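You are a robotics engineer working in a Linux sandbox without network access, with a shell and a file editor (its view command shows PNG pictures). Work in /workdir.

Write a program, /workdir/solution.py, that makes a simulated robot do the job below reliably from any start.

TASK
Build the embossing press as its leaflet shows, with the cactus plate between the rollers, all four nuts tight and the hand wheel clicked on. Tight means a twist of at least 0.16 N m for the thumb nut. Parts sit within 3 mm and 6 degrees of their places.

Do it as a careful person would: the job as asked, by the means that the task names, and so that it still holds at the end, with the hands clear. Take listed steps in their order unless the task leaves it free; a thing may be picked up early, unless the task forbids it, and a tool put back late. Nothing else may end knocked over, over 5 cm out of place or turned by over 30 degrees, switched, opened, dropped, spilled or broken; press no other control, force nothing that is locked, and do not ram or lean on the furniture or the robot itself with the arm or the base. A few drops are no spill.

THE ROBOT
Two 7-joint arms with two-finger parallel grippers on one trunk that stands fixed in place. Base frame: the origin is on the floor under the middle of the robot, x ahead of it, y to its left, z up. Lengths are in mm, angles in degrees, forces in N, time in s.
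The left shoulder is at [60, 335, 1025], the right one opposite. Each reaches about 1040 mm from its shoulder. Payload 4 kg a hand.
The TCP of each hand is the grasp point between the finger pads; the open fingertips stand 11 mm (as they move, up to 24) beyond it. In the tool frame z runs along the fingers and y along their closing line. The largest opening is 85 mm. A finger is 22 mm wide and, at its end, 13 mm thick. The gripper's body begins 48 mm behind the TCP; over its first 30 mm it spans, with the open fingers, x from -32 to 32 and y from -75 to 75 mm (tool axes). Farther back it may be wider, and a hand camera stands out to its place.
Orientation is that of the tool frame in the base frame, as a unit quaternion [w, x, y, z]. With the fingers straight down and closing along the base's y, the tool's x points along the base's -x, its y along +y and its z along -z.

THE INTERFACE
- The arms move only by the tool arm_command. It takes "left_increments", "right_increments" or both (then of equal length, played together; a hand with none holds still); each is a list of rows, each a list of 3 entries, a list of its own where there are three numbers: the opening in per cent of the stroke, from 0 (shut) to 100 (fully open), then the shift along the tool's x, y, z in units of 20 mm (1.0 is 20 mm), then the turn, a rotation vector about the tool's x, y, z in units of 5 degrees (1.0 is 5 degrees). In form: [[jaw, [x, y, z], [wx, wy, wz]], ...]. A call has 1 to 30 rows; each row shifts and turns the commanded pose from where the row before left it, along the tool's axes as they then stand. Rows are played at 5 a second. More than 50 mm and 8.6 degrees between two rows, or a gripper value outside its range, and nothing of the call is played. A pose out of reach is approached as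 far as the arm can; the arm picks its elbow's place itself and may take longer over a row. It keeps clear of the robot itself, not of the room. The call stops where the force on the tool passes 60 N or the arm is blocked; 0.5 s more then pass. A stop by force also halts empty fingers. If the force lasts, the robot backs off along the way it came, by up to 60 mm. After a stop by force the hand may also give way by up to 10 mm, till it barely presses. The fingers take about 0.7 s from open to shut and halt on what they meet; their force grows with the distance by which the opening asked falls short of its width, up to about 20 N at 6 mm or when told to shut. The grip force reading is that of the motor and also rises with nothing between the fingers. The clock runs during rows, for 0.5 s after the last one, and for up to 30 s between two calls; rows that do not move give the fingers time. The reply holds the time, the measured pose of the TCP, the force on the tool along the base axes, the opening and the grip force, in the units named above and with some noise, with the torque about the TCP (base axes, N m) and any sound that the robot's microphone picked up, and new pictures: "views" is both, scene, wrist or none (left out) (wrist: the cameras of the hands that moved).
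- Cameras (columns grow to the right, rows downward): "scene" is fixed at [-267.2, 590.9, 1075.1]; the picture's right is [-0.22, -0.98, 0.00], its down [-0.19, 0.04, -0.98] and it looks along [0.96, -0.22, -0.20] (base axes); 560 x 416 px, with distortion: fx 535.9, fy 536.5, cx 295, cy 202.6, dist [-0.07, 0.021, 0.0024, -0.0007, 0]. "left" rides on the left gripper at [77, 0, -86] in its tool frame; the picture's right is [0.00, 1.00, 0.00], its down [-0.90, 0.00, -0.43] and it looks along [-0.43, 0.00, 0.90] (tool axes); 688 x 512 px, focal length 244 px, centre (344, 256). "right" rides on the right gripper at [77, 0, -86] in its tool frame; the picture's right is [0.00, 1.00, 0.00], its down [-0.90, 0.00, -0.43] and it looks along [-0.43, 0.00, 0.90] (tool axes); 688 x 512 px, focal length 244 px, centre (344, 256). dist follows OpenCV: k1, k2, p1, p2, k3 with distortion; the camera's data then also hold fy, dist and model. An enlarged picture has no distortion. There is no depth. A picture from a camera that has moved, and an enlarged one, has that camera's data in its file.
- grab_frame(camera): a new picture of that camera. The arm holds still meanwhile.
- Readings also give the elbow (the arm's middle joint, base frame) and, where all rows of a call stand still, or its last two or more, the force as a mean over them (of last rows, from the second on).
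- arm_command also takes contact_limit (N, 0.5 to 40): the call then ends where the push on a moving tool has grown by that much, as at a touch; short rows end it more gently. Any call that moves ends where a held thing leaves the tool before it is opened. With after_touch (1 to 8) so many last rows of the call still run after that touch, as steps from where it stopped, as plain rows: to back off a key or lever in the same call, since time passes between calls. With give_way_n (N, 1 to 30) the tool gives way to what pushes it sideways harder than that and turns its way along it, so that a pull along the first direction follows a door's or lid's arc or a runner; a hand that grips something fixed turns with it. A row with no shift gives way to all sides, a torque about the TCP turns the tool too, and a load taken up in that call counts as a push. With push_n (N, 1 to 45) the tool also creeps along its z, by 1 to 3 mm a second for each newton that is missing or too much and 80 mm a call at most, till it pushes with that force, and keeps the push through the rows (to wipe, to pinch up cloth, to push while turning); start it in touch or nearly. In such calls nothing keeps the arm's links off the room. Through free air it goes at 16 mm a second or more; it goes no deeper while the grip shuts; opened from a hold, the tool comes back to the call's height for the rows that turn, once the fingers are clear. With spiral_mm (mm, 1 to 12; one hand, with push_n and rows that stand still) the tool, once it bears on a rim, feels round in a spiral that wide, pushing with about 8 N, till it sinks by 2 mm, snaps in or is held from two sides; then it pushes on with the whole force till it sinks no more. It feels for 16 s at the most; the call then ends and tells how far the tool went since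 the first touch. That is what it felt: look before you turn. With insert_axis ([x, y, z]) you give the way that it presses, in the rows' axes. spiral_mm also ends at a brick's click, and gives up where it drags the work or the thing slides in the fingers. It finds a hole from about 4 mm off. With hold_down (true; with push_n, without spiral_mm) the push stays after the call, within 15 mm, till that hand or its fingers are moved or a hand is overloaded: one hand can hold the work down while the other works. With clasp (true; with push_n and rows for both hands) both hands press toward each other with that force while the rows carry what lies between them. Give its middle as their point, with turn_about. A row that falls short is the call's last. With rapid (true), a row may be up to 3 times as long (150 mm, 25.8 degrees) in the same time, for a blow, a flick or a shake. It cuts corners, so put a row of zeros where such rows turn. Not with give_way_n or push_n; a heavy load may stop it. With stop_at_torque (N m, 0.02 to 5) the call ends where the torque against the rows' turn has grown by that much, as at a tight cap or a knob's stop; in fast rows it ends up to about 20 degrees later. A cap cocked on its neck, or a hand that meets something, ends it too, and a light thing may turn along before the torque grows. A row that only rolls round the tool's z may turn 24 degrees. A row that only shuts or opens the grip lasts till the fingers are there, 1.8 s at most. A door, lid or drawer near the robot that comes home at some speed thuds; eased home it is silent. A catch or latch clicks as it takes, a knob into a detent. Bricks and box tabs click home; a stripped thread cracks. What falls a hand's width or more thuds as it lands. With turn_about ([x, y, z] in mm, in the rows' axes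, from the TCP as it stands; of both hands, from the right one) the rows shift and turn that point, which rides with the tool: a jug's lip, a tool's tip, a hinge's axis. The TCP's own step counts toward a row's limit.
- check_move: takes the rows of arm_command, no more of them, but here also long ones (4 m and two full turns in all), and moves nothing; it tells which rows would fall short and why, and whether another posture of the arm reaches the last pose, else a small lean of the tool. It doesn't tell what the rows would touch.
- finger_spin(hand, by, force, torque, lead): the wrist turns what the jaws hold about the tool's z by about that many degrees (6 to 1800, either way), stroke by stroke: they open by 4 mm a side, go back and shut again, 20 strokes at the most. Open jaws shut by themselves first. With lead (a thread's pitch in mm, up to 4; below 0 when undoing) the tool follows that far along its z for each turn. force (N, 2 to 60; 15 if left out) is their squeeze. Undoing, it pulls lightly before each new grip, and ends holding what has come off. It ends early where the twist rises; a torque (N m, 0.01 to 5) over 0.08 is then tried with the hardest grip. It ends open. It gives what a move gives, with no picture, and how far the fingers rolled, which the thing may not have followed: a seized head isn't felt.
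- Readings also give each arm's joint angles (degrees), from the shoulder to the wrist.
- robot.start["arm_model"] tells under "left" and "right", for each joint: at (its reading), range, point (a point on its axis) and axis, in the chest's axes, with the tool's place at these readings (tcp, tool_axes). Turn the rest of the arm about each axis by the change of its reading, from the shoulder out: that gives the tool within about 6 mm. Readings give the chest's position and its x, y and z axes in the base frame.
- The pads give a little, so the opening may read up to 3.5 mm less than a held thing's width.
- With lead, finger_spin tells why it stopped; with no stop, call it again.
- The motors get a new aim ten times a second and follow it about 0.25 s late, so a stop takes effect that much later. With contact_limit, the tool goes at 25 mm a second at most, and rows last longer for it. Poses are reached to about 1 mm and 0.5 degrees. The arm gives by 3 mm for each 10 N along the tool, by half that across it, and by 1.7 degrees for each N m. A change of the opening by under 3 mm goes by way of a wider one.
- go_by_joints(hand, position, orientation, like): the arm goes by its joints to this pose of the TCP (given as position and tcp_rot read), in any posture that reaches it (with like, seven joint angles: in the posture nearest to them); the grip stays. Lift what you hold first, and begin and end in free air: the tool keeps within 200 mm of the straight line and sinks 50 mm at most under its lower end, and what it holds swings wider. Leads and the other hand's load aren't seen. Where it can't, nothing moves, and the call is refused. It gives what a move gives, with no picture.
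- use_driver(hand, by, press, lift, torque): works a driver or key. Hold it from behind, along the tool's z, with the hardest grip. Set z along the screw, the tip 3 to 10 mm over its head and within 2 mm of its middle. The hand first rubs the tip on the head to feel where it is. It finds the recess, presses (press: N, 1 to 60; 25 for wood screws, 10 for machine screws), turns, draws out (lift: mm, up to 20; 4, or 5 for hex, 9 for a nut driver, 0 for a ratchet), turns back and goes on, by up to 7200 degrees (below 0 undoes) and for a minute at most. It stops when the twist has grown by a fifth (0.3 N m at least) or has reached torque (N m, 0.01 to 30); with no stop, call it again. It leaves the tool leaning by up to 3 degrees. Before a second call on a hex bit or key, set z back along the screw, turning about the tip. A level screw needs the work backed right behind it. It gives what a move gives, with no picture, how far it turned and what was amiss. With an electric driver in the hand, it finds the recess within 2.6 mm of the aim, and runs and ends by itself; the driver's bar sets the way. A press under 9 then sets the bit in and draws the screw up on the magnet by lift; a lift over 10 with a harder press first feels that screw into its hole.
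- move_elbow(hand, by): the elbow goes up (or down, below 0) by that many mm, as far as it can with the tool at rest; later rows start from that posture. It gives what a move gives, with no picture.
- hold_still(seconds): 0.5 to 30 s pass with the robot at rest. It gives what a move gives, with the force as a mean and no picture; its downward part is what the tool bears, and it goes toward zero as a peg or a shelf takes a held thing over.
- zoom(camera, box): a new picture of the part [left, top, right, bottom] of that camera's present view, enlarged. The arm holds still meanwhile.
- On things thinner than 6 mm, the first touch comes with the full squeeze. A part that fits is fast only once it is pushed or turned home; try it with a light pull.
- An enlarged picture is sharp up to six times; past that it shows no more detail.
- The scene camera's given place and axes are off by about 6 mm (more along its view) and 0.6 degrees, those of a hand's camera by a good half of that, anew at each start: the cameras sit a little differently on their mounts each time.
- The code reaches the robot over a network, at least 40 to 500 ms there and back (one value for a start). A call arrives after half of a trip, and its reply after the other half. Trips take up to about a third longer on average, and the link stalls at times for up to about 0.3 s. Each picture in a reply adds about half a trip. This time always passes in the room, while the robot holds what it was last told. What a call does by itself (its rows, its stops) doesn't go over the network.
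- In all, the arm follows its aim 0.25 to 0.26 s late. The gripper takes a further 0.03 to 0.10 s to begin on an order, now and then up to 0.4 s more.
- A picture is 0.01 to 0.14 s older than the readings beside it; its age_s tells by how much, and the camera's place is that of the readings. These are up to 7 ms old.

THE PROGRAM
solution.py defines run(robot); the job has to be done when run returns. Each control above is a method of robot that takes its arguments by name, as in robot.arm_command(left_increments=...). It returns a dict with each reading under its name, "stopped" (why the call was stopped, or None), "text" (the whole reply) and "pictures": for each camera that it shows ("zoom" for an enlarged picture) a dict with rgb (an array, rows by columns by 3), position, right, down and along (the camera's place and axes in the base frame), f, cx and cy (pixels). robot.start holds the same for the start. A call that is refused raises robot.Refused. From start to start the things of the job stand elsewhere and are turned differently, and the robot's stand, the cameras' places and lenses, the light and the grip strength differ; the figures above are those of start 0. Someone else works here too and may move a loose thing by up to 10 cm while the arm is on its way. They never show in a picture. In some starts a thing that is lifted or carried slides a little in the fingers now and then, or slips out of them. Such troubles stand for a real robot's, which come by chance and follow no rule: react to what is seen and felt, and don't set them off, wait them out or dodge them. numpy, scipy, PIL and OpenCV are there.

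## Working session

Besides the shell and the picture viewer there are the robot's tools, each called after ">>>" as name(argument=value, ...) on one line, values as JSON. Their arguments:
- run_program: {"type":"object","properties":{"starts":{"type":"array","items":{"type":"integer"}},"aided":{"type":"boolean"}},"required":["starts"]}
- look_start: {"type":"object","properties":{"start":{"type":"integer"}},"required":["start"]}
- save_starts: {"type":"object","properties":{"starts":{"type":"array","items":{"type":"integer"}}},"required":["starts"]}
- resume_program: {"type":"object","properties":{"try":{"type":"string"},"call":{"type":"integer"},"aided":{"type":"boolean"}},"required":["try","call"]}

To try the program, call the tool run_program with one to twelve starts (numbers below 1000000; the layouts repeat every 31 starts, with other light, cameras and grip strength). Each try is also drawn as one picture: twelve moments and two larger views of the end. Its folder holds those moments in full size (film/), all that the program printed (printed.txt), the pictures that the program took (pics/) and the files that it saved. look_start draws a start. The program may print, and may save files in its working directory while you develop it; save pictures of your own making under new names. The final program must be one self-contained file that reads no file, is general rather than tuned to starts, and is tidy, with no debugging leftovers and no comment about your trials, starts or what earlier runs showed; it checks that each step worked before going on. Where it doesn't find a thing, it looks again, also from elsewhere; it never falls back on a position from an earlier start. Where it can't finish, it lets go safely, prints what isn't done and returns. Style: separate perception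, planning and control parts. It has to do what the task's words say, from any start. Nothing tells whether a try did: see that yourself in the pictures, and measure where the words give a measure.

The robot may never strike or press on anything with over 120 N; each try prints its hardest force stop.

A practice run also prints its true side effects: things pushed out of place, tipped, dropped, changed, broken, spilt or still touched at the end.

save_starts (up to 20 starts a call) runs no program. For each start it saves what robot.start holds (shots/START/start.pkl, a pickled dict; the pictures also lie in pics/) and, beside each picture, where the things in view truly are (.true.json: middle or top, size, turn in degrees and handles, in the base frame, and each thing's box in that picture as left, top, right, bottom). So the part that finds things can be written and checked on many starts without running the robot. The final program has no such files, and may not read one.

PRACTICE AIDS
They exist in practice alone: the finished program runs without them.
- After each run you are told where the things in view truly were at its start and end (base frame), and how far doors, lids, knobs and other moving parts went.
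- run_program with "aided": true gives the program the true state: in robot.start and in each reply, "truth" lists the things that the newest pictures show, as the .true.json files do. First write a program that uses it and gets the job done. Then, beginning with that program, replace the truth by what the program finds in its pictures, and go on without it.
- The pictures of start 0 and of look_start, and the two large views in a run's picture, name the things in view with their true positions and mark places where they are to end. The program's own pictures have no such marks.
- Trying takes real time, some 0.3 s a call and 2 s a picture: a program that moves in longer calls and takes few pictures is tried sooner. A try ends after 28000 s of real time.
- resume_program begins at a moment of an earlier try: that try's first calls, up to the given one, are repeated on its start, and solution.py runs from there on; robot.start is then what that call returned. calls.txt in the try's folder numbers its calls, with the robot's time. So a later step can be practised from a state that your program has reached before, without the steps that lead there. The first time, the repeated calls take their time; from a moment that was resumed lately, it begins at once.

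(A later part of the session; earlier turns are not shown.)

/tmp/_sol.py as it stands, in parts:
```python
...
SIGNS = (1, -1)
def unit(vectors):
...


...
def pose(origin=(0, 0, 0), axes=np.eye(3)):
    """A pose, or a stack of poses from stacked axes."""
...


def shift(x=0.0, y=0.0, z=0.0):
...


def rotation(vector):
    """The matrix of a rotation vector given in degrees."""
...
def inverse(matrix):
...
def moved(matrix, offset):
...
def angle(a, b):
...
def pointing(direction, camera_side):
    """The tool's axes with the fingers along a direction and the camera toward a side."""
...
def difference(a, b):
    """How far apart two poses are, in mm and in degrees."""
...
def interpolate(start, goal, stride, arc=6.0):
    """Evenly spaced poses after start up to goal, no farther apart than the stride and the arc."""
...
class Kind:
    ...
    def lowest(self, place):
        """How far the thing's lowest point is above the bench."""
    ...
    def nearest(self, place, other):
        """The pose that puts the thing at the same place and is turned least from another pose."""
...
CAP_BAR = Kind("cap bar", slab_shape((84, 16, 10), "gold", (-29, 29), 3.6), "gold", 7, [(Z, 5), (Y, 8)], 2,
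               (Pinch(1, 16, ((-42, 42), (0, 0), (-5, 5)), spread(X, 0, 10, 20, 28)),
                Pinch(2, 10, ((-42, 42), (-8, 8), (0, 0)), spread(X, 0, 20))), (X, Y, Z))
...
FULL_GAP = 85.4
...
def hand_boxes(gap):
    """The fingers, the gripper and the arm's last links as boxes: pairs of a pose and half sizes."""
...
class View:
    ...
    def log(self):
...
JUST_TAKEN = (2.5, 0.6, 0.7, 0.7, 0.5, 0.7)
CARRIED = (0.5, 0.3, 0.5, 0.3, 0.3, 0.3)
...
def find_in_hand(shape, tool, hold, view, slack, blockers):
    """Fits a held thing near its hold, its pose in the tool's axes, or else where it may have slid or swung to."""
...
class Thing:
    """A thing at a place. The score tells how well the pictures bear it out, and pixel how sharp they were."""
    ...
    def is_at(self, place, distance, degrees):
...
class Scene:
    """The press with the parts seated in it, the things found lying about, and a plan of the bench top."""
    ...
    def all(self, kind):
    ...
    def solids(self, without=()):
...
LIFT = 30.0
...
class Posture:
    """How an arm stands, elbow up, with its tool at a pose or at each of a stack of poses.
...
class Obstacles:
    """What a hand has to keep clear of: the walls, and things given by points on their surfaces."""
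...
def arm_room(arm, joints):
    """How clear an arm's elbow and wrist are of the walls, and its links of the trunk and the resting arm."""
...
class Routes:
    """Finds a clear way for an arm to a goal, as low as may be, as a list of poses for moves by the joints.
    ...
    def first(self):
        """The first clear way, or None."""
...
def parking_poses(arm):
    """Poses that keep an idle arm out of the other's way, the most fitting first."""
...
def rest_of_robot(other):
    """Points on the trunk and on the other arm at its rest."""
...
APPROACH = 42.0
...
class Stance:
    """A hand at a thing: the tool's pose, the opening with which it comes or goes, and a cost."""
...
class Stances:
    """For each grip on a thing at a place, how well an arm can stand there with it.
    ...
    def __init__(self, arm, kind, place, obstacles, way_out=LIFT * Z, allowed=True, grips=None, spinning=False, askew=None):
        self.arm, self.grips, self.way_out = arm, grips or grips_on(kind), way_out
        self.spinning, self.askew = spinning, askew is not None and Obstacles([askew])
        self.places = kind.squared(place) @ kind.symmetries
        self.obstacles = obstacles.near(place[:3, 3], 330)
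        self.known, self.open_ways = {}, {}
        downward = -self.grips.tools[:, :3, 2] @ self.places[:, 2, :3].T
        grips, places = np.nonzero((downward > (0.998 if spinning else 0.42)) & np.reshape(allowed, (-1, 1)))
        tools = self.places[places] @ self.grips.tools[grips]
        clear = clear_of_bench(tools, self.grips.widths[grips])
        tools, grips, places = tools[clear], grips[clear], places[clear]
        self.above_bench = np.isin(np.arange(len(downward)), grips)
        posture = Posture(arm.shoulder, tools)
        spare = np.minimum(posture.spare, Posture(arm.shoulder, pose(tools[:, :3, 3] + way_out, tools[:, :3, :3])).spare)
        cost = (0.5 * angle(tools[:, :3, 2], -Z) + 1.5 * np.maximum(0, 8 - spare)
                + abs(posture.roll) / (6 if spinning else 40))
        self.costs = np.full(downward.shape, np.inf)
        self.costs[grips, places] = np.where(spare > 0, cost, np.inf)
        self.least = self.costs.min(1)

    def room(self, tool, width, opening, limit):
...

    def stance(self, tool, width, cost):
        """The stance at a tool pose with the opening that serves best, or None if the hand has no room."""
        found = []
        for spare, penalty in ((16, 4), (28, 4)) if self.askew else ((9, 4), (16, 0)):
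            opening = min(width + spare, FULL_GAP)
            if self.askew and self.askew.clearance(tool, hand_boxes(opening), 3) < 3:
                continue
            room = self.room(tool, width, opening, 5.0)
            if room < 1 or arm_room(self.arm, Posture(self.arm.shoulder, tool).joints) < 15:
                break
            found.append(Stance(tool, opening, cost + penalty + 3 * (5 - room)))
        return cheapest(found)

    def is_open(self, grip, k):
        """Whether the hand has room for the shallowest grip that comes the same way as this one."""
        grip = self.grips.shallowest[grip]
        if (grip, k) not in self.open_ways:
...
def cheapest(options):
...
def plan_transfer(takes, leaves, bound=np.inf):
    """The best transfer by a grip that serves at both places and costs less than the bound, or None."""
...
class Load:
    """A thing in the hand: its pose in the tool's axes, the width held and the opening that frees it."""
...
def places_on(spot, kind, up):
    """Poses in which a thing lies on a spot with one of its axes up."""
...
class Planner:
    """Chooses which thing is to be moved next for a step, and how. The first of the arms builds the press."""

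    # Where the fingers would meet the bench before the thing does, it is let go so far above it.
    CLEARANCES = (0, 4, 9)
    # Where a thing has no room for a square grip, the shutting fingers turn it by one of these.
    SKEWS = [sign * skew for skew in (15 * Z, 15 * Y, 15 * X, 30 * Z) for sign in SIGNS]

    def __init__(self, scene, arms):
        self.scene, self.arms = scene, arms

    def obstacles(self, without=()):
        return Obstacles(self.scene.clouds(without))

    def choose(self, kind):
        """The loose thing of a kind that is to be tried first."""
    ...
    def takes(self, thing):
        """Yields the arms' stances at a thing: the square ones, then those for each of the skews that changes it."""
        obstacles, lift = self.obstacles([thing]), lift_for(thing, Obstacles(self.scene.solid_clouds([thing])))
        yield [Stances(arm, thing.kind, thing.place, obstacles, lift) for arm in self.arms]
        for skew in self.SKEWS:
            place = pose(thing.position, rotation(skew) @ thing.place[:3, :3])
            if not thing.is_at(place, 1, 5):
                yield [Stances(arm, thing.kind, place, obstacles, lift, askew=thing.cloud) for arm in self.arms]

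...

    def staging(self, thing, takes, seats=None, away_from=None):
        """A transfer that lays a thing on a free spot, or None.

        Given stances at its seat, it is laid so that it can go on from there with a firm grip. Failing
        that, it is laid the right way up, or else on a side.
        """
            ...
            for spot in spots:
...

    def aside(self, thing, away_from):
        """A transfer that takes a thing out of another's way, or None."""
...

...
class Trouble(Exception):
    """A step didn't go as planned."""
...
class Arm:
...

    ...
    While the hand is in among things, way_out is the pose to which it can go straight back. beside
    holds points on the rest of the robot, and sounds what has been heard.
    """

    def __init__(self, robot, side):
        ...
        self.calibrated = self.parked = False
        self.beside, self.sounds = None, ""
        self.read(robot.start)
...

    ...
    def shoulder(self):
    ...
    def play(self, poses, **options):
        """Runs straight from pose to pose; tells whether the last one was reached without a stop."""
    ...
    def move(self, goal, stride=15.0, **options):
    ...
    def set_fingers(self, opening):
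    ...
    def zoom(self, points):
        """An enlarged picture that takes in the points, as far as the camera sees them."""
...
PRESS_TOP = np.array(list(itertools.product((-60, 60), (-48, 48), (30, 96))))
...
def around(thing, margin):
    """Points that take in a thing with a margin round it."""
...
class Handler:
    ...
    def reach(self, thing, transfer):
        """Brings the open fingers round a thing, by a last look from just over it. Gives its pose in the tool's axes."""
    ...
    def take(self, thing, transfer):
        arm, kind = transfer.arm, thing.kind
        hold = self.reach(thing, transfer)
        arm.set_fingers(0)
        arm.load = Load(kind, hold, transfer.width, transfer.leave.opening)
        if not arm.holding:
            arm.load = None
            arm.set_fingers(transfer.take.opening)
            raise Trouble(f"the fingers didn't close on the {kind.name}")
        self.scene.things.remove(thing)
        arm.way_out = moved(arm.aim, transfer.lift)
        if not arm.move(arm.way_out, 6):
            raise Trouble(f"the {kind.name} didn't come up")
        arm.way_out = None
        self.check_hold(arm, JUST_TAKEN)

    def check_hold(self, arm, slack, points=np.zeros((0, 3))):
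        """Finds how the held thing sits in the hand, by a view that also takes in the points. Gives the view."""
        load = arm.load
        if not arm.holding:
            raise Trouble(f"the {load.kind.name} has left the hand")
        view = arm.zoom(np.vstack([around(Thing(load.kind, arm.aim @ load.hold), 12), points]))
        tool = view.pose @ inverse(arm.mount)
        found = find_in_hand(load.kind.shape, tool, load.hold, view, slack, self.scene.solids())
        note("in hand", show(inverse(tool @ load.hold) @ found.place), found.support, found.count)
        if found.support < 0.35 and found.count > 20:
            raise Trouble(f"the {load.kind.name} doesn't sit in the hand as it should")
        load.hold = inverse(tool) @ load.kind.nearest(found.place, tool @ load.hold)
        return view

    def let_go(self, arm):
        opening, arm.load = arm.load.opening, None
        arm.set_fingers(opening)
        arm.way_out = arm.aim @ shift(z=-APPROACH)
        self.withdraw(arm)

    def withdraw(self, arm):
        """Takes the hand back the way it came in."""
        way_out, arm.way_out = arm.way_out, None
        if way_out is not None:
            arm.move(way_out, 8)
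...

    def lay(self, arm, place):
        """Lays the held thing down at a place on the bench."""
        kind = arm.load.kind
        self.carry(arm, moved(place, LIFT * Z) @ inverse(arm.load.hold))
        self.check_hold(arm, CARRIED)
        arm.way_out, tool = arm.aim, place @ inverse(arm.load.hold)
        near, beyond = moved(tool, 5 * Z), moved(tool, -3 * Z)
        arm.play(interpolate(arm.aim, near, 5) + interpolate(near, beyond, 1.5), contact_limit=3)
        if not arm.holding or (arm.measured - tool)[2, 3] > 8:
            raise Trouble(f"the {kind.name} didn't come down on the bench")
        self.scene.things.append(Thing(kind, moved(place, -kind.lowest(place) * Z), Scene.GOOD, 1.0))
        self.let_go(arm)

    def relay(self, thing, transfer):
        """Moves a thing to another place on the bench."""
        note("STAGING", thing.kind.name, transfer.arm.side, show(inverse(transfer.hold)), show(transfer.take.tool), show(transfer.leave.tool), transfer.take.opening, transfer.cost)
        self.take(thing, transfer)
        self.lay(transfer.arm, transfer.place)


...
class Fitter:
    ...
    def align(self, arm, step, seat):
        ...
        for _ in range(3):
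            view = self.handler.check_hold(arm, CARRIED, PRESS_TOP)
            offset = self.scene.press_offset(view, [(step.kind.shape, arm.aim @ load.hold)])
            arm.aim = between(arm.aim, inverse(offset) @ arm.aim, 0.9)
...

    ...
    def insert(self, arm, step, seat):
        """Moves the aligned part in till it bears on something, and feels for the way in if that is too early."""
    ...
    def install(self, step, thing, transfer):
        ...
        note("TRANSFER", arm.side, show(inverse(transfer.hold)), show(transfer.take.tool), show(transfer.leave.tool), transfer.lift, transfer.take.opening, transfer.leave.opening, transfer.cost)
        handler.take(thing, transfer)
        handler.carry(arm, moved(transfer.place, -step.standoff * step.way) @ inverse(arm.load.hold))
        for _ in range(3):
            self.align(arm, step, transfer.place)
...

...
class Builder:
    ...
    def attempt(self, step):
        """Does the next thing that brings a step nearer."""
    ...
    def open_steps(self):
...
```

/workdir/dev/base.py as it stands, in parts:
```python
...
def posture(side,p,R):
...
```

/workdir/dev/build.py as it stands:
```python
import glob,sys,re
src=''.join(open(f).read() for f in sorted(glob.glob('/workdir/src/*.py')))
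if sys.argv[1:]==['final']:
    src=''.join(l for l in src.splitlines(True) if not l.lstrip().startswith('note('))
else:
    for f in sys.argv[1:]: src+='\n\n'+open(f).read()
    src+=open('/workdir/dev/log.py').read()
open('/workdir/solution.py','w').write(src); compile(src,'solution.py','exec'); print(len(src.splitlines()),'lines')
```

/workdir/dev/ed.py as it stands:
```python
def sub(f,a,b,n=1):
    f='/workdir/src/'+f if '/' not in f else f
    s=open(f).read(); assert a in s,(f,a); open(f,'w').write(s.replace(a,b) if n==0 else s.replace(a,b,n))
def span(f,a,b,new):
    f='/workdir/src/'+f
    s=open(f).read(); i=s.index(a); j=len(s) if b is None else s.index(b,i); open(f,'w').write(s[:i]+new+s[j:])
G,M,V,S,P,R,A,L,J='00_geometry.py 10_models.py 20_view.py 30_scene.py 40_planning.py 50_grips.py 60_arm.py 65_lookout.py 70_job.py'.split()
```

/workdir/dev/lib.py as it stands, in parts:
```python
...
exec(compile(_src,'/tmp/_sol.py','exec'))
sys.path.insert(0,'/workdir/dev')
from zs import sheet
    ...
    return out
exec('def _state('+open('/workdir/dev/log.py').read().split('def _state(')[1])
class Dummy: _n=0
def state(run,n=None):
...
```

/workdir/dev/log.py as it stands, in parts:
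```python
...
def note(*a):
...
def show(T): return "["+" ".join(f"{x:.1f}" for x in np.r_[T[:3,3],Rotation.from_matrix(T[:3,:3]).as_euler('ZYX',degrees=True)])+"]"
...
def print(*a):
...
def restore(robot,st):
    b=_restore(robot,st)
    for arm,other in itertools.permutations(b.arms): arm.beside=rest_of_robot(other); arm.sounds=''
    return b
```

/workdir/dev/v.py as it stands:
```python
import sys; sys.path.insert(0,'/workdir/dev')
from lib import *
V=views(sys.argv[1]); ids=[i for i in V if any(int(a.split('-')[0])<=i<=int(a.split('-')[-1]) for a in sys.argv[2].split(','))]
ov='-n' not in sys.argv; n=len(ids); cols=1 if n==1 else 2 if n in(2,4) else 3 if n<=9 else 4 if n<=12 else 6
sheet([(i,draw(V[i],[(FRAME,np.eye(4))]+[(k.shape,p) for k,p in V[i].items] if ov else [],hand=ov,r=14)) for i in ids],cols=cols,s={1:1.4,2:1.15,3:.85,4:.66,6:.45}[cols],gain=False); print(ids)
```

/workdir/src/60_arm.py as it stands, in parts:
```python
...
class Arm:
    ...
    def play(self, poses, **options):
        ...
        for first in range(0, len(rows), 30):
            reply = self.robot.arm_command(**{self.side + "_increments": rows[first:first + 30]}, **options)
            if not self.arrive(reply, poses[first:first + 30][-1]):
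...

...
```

```bash
cd /workdir; grep -B12 "didn't close" runs/021_start97/log.txt | grep -v '^   \|zoom\|^route' | cut -c1-260 | sed 's/_increments//; s/j7.*j6 [0-9.]*//' | head -40; grep -h "didn't close" runs/021_start*/log.txt | sort | uniq -c;  grep -h "^PRINT" runs/021_start*/log.txt | grep -v "Not done" | sed 's/^[^:]*: //' | sort | uniq -c | sort -rn
```

```text
inspected [131.8 26.5 7.8 -92.6 -0.0 -10.7] 0.9048985312353838
TRANSFER left [0.0 0.0 -20.7 0.0 0.0 0.0] [135.7 26.3 28.2 87.4 0.0 -169.3] [58.0 0.0 66.7 0.0 0.0 180.0] [ 0.  0. 30.] 70 70 20.24188039949774
#165 go_by_joints {'hand': 'left'} t=369.9 r6.2 c78 [604.1, 328.3, 808.2] F[0.1, 0.1, -0.5] T[-0.01, -0.02, 0.0] gap 85.0  
hover [132.3 26.8 8.3 -92.6 -0.1 -10.7] 0.9498387277933579 129 (0.8047562184367023, 0.06999193379356211)
#167 arm_command {'left': 3} t=372.0 r1.5 c78 [604.3, 329.4, 801.8] F[0.0, 0.3, -0.3] T[-0.02, -0.03, 0.04] gap 70.3  
#168 arm_command {'left': 9, 'contact_limit': 6} t=374.7 r2.2 c78 [600.0, 334.5, 767.4] F[-0.2, -0.2, -0.6] T[-0.02, 0.02, 0.03] gap 70.3  
#169 arm_command {'left': 2} t=376.8 r2.6 c78 [601.8, 329.3, 771.5] F[0.7, -0.2, 0.2] T[-0.02, 0.04, -0.01] gap 0.1  stops so far: 1, the hardest at 60 N | stopped in row 2 (left hand): the force on the tool passed its limit at 60 N 
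#170 arm_command {'left': 2} t=378.7 r2.0 c78 [603.3, 330.2, 771.5] F[-0.7, -0.7, -0.2] T[0.04, 0.01, -0.01] gap 70.1  stops so far: 1, the hardest at 60 N
PRINT right feed table: the fingers didn't close on the feed table
--
inspected [111.9 27.7 10.5 -86.1 -0.4 -14.9] 0.8634731685979441
TRANSFER left [24.0 0.0 -20.7 0.0 0.0 0.0] [115.6 52.2 30.3 93.9 0.4 -165.1] [-82.0 0.0 66.7 180.0 0.0 180.0] [24.  0. 30.] 70 70 32.24970160665658
#219 go_by_joints {'hand': 'left'} t=494.2 r9.3 c91 [612.1, 360.7, 812.7] F[1.4, 0.6, 0.1] T[0.01, -0.02, -0.01] gap 85.3  stops so far: 1, the hardest at 60 N
hover [112.9 29.1 11.2 -86.0 -0.7 -14.8] 0.945820521788471 123 (1.811854719279749, 0.31091163295108215)
#221 arm_command {'left': 3} t=496.4 r2.0 c91 [610.1, 361.6, 804.1] F[0.6, 0.4, 1.0] T[0.0, -0.02, -0.03] gap 70.3  stops so far: 1, the hardest at 60 N
#222 arm_command {'left': 9, 'contact_limit': 6} t=499.1 r3.7 c91 [604.3, 368.1, 770.6] F[0.6, -0.3, -0.6] T[-0.01, -0.03, 0.0] gap 70.3  stops so far: 1, the hardest at 60 N
#223 arm_command {'left': 2} t=501.2 r2.6 c91 [607.2, 367.2, 776.3] F[1.8, -0.3, 8.2] T[-0.07, 0.05, -0.01] gap 0.2  stops so far: 1, the hardest at 60 N
#224 arm_command {'left': 2} t=503.5 r3.6 c91 [607.4, 367.4, 776.2] F[-0.3, 0.2, 0.4] T[-0.01, -0.02, -0.01] gap 70.4  stops so far: 1, the hardest at 60 N
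PRINT left feed table: the fingers didn't close on the feed table
      1 PRINT left feed table: the fingers didn't close on the feed table
      1 PRINT right feed table: the fingers didn't close on the feed table
     33 the left arm finds no clear way
     28 the thumb nut can't be taken hold of
     14 the cap bar can't be taken hold of
     12 the black roller can't be taken hold of
     11 the right arm finds no clear way
      4 the left arm was stopped on its way
      4 PRINT the left arm finds no clear way
      3 the right arm was stopped on its way
      3 the left arm can't go on
      3 the hand wheel didn't come up
      3 PRINT The press is built.
      2 the thumb nut has left the hand
      2 the right arm can't go on
      2 the fingers didn't close on the feed table
      2 PRINT the right arm finds no clear way
      1 the steel roller has left the hand
      1 the fingers met something on their way to the cap bar
      1 the feed table has left the hand
      1 the cap bar is no longer where it was
      1 the cap bar has left the hand
      1 the bearing block is no longer where it was
      1 PRINT the right arm was stopped on its way
```

```bash
cd /workdir; ls runs/021_start97/view1[67]* runs/021_start97/view2[12]*; python3 dev/v.py 021_start97 164,166,218,220; grep -i "table" runs/021_start97/*.txt | grep -v "^runs/021_start97/log" | head -5; cat shots/4/pics/000_scene.true.json | python3 -c "
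import json,sys
for t in json.load(sys.stdin)['things']:
    if 'table' in t['name'] or 'press' in t['name']: print(t)"
```

```text
runs/021_start97/view162.pkl
runs/021_start97/view164.pkl
runs/021_start97/view166.pkl
runs/021_start97/view175.pkl
runs/021_start97/view177.pkl
runs/021_start97/view179.pkl
runs/021_start97/view210.pkl
runs/021_start97/view214.pkl
runs/021_start97/view216.pkl
runs/021_start97/view218.pkl
runs/021_start97/view220.pkl
runs/021_start97/view228.pkl
[164, 166, 218, 220]
{'name': 'feed table', 'centre': [450.0, 758.0, 750.0], 'size': [80.0, 54.0, 6.0], 'yaw': -109.0, 'tilt': 10, 'foot_top_z': [740.0, 760.0], 'box': [116, 267, 173, 293]}
{'name': 'feed table', 'centre': [596.0, 338.0, 748.0], 'size': [80.0, 54.0, 6.0], 'yaw': -138.0, 'tilt': 10, 'foot_top_z': [740.0, 756.0], 'box': [327, 207, 372, 219]}
```

View /workdir/view/a.png

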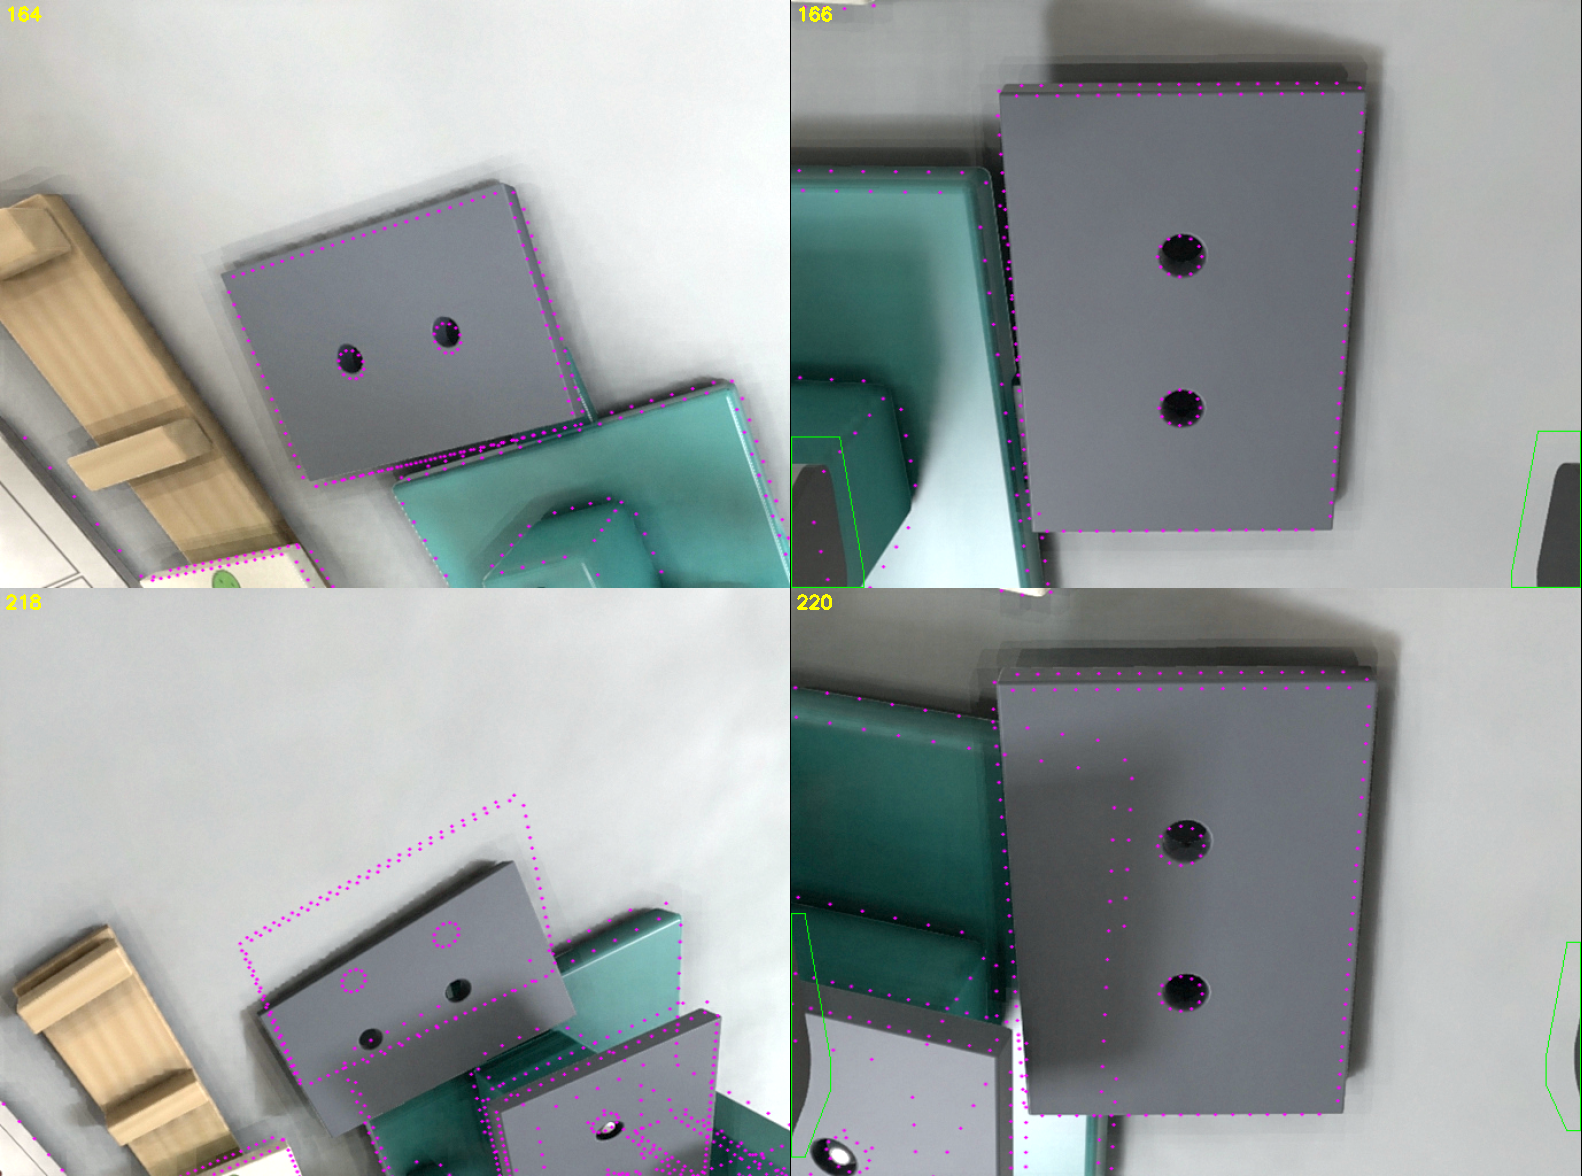

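```bash
cd /workdir; cat dev/grips.py; export OMP_NUM_THREADS=1 OPENBLAS_NUM_THREADS=1; python3 dev/grips.py table 021 2>&1 | cut -c1-220 | head -50
```

```text
import sys,re,glob,numpy as np
rows=[]
for d in sorted(sum([glob.glob(f'/workdir/runs/{a}_*') for a in sys.argv[2:]],[])):
    L=open(d+'/log.txt').read().split('\n'); cur=None
    for i,l in enumerate(L):
        if l.startswith('STEP'): step=l[5:]; cur=None
        if l.startswith(('TRANSFER','STAGING')):
            name=step if l[0]=='T' else l[8:].split(' left')[0].split(' right')[0]
            g=[list(map(float,s.split())) for s in re.findall(r'\[(.*?)\]',l)]
            cur=dict(run=d.split('start')[1],name=name,g=g[0],hands=[],out='',fz=[],f0=[],gaps=[],k=l[0]); rows.append(cur)
        if cur:
            if l.startswith('in hand'): v=list(map(float,re.search(r'\[(.*?)\]',l)[1].split())); cur['hands'].append(v)
            if l.startswith('PRINT'): cur['out']=l.split(':')[-1]
            m=re.match(r'#\d+ go_by_joints.*F\[(.*?)\].* gap (\S+)',l)
            if m: cur['fz' if float(m[2])<82 else 'f0'].append(float(m[1].split(',')[2]))
            m=re.match(r'#\d+ (go_by_joints|arm_command).* gap (\S+)',l)
            if m: cur['gaps'].append(float(m[2]))
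W={}
for r in rows:
    if not r['out']: W.setdefault(re.sub(r'(lower|upper|front|back|left|right|bearing|\d) ?','',re.sub(r' \d+$','',r['name'])).strip(),[]).extend(r['fz'])
    if re.search(sys.argv[1],r['name']): print(r['run'],r['k'],r['name'][:18],r['g'][:3],r['g'][4],[(round(np.linalg.norm(h[:3]),1),round(np.linalg.norm(h[3:]),1)) for h in r['hands']].__repr__().replace('np.float64',''),r['out'])
print({k:(round(np.mean(v),2),len(v)) for k,v in W.items() if v})
101 S feed table [0.0, -1.7, -13.0] -7.5 [((1.3), (0.2)), ((0.1), (0.1))] 
101 T right feed table 1 [-2.7, 0.0, -20.5] -7.5 [((0.3), (0.5)), ((0.2), (0.2)), ((0.0), (0.2))] 
101 T left feed table 16 [0.0, 0.0, -20.7] 0.0 [((1.8), (0.4)), ((0.1), (0.1)), ((0.1), (0.1))] 
102 S feed table [0.0, -1.7, -13.0] -7.5 [((1.0), (0.1)), ((0.1), (0.1))] 
102 T right feed table 1 [0.0, 0.0, -18.7] 0.0 [((1.6), (0.6)), ((0.2), (0.1)), ((0.1), (0.1))] 
102 S feed table [0.0, -5.8, -14.0] 22.5 [((1.0), (0.6)), ((0.3), (0.1))] 
102 T left feed table 19 [0.0, 0.0, -18.7] 0.0 [((1.1), (0.6)), ((0.1), (0.2)), ((0.2), (0.1))] 
103 S feed table [0.0, -1.6, -12.0] -7.5 [((1.3), (1.1)), ((0.1), (0.1))] 
103 T right feed table 1 [0.0, 0.0, -18.7] 0.0 [((1.3), (0.5)), ((0.2), (0.2)), ((0.1), (0.2))] 
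103 T left feed table 17 [0.0, 0.0, -18.7] 0.0 [((1.8), (0.7)), ((0.1), (0.1)), ((0.2), (0.1))] 
104 T right feed table 1 [0.0, 0.0, -18.7] 0.0 [((1.4), (0.5)), ((0.2), (0.1)), ((0.1), (0.1))] 
104 T left feed table 15 [0.0, 0.0, -16.7] 0.0 [((2.0), (0.9)), ((0.1), (0.2)), ((0.1), (0.3))] 
93 T right feed table 1 [0.0, 0.0, -20.7] 0.0 [((0.7), (0.5)), ((0.1), (0.2)), ((0.0), (0.1)), ((0.1), (0.3))] 
93 S feed table [0.0, -1.6, -12.0] 7.5 [((0.8), (0.2)), ((0.1), (0.1))] 
93 T left feed table 19 [0.0, 0.0, -18.7] 0.0 [((0.2), (0.4)), ((0.1), (0.2)), ((0.2), (0.1))] 
94 S feed table [0.0, 2.2, -14.0] 22.5 [((1.0), (1.1))]  the left arm can't go on
95 S feed table [0.0, -8.6, -14.8] 30.0 [((0.8), (0.3)), ((0.1), (0.0))] 
95 T right feed table 2 [0.0, 0.0, -18.7] 0.0 []  the feed table has left the hand
95 T right feed table 2 [0.0, 0.0, -18.7] 0.0 [((0.7), (0.5)), ((0.2), (0.1)), ((0.1), (0.1))] 
95 T left feed table 26 [14.0, 0.0, -18.7] 0.0 [((0.5), (0.3)), ((0.5), (0.0)), ((0.5), (0.6))] 
96 S feed table [0.0, 6.4, -12.0] 7.5 [((0.4), (0.8)), ((0.1), (0.2))] 
96 T right feed table 1 [24.0, 0.0, -19.7] 0.0 [((0.5), (0.3)), ((0.3), (0.2)), ((0.1), (0.1))] 
96 S feed table [0.0, -9.7, -13.0] 7.5 [((1.2), (0.6)), ((0.1), (0.2))] 
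96 T left feed table 19 [0.0, 0.0, -18.7] 0.0 [((0.3), (0.4)), ((0.1), (0.1)), ((0.3), (0.1))] 
97 T right feed table 1 [0.0, 0.0, -20.7] 0.0 []  the fingers didn't close on the feed table
97 S feed table [0.0, -16.0, -12.1] 0.0 [((0.6), (0.4)), ((0.2), (0.2))] 
97 T right feed table 1 [0.0, 0.0, -18.7] 0.0 [((1.3), (0.2)), ((0.1), (0.2)), ((0.1), (0.2))] 
97 T left feed table 21 [24.0, 0.0, -20.7] 0.0 []  the fingers didn't close on the feed table
97 T left feed table 22 [24.0, 0.0, -20.7] 0.0 [((1.1), (1.2)), ((0.5), (0.2)), ((0.4), (0.1)), ((0.1), (0.2)), ((0.1), (0.1))] 
98 S feed table [0.0, -16.6, -14.8] 30.0 [((1.1), (0.3)), ((0.1), (0.1))] 
98 T right feed table 1 [-2.6, 0.0, -19.5] -7.5 [((1.4), (0.2)), ((0.1), (0.1)), ((0.1), (0.1))] 
98 S feed table [0.0, -17.8, -14.0] 7.5 [((1.2), (0.4)), ((0.1), (0.3))] 
98 T left feed table 19 [-2.6, 0.0, -19.5] -7.5 [((0.6), (0.6)), ((0.2), (0.1)), ((0.0), (0.1))] 
99 T right feed table 2 [0.0, 0.0, -18.7] 0.0 [((0.6), (0.5)), ((0.2), (0.2)), ((0.1), (0.1))] 
99 T left feed table 22 [-26.6, 0.0, -19.5] 7.5 [((0.5), (0.2)), ((0.3), (0.2)), ((0.1), (0.1))] 
{'block': (np.float64(-0.88), 139), 'steel roller': (np.float64(-2.82), 24), 'feed table': (np.float64(-0.33), 84), 'cactus plate': (np.float64(-0.55), 30), 'black roller': (np.float64(-2.48), 18), 'cap bar': (np.float64
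```

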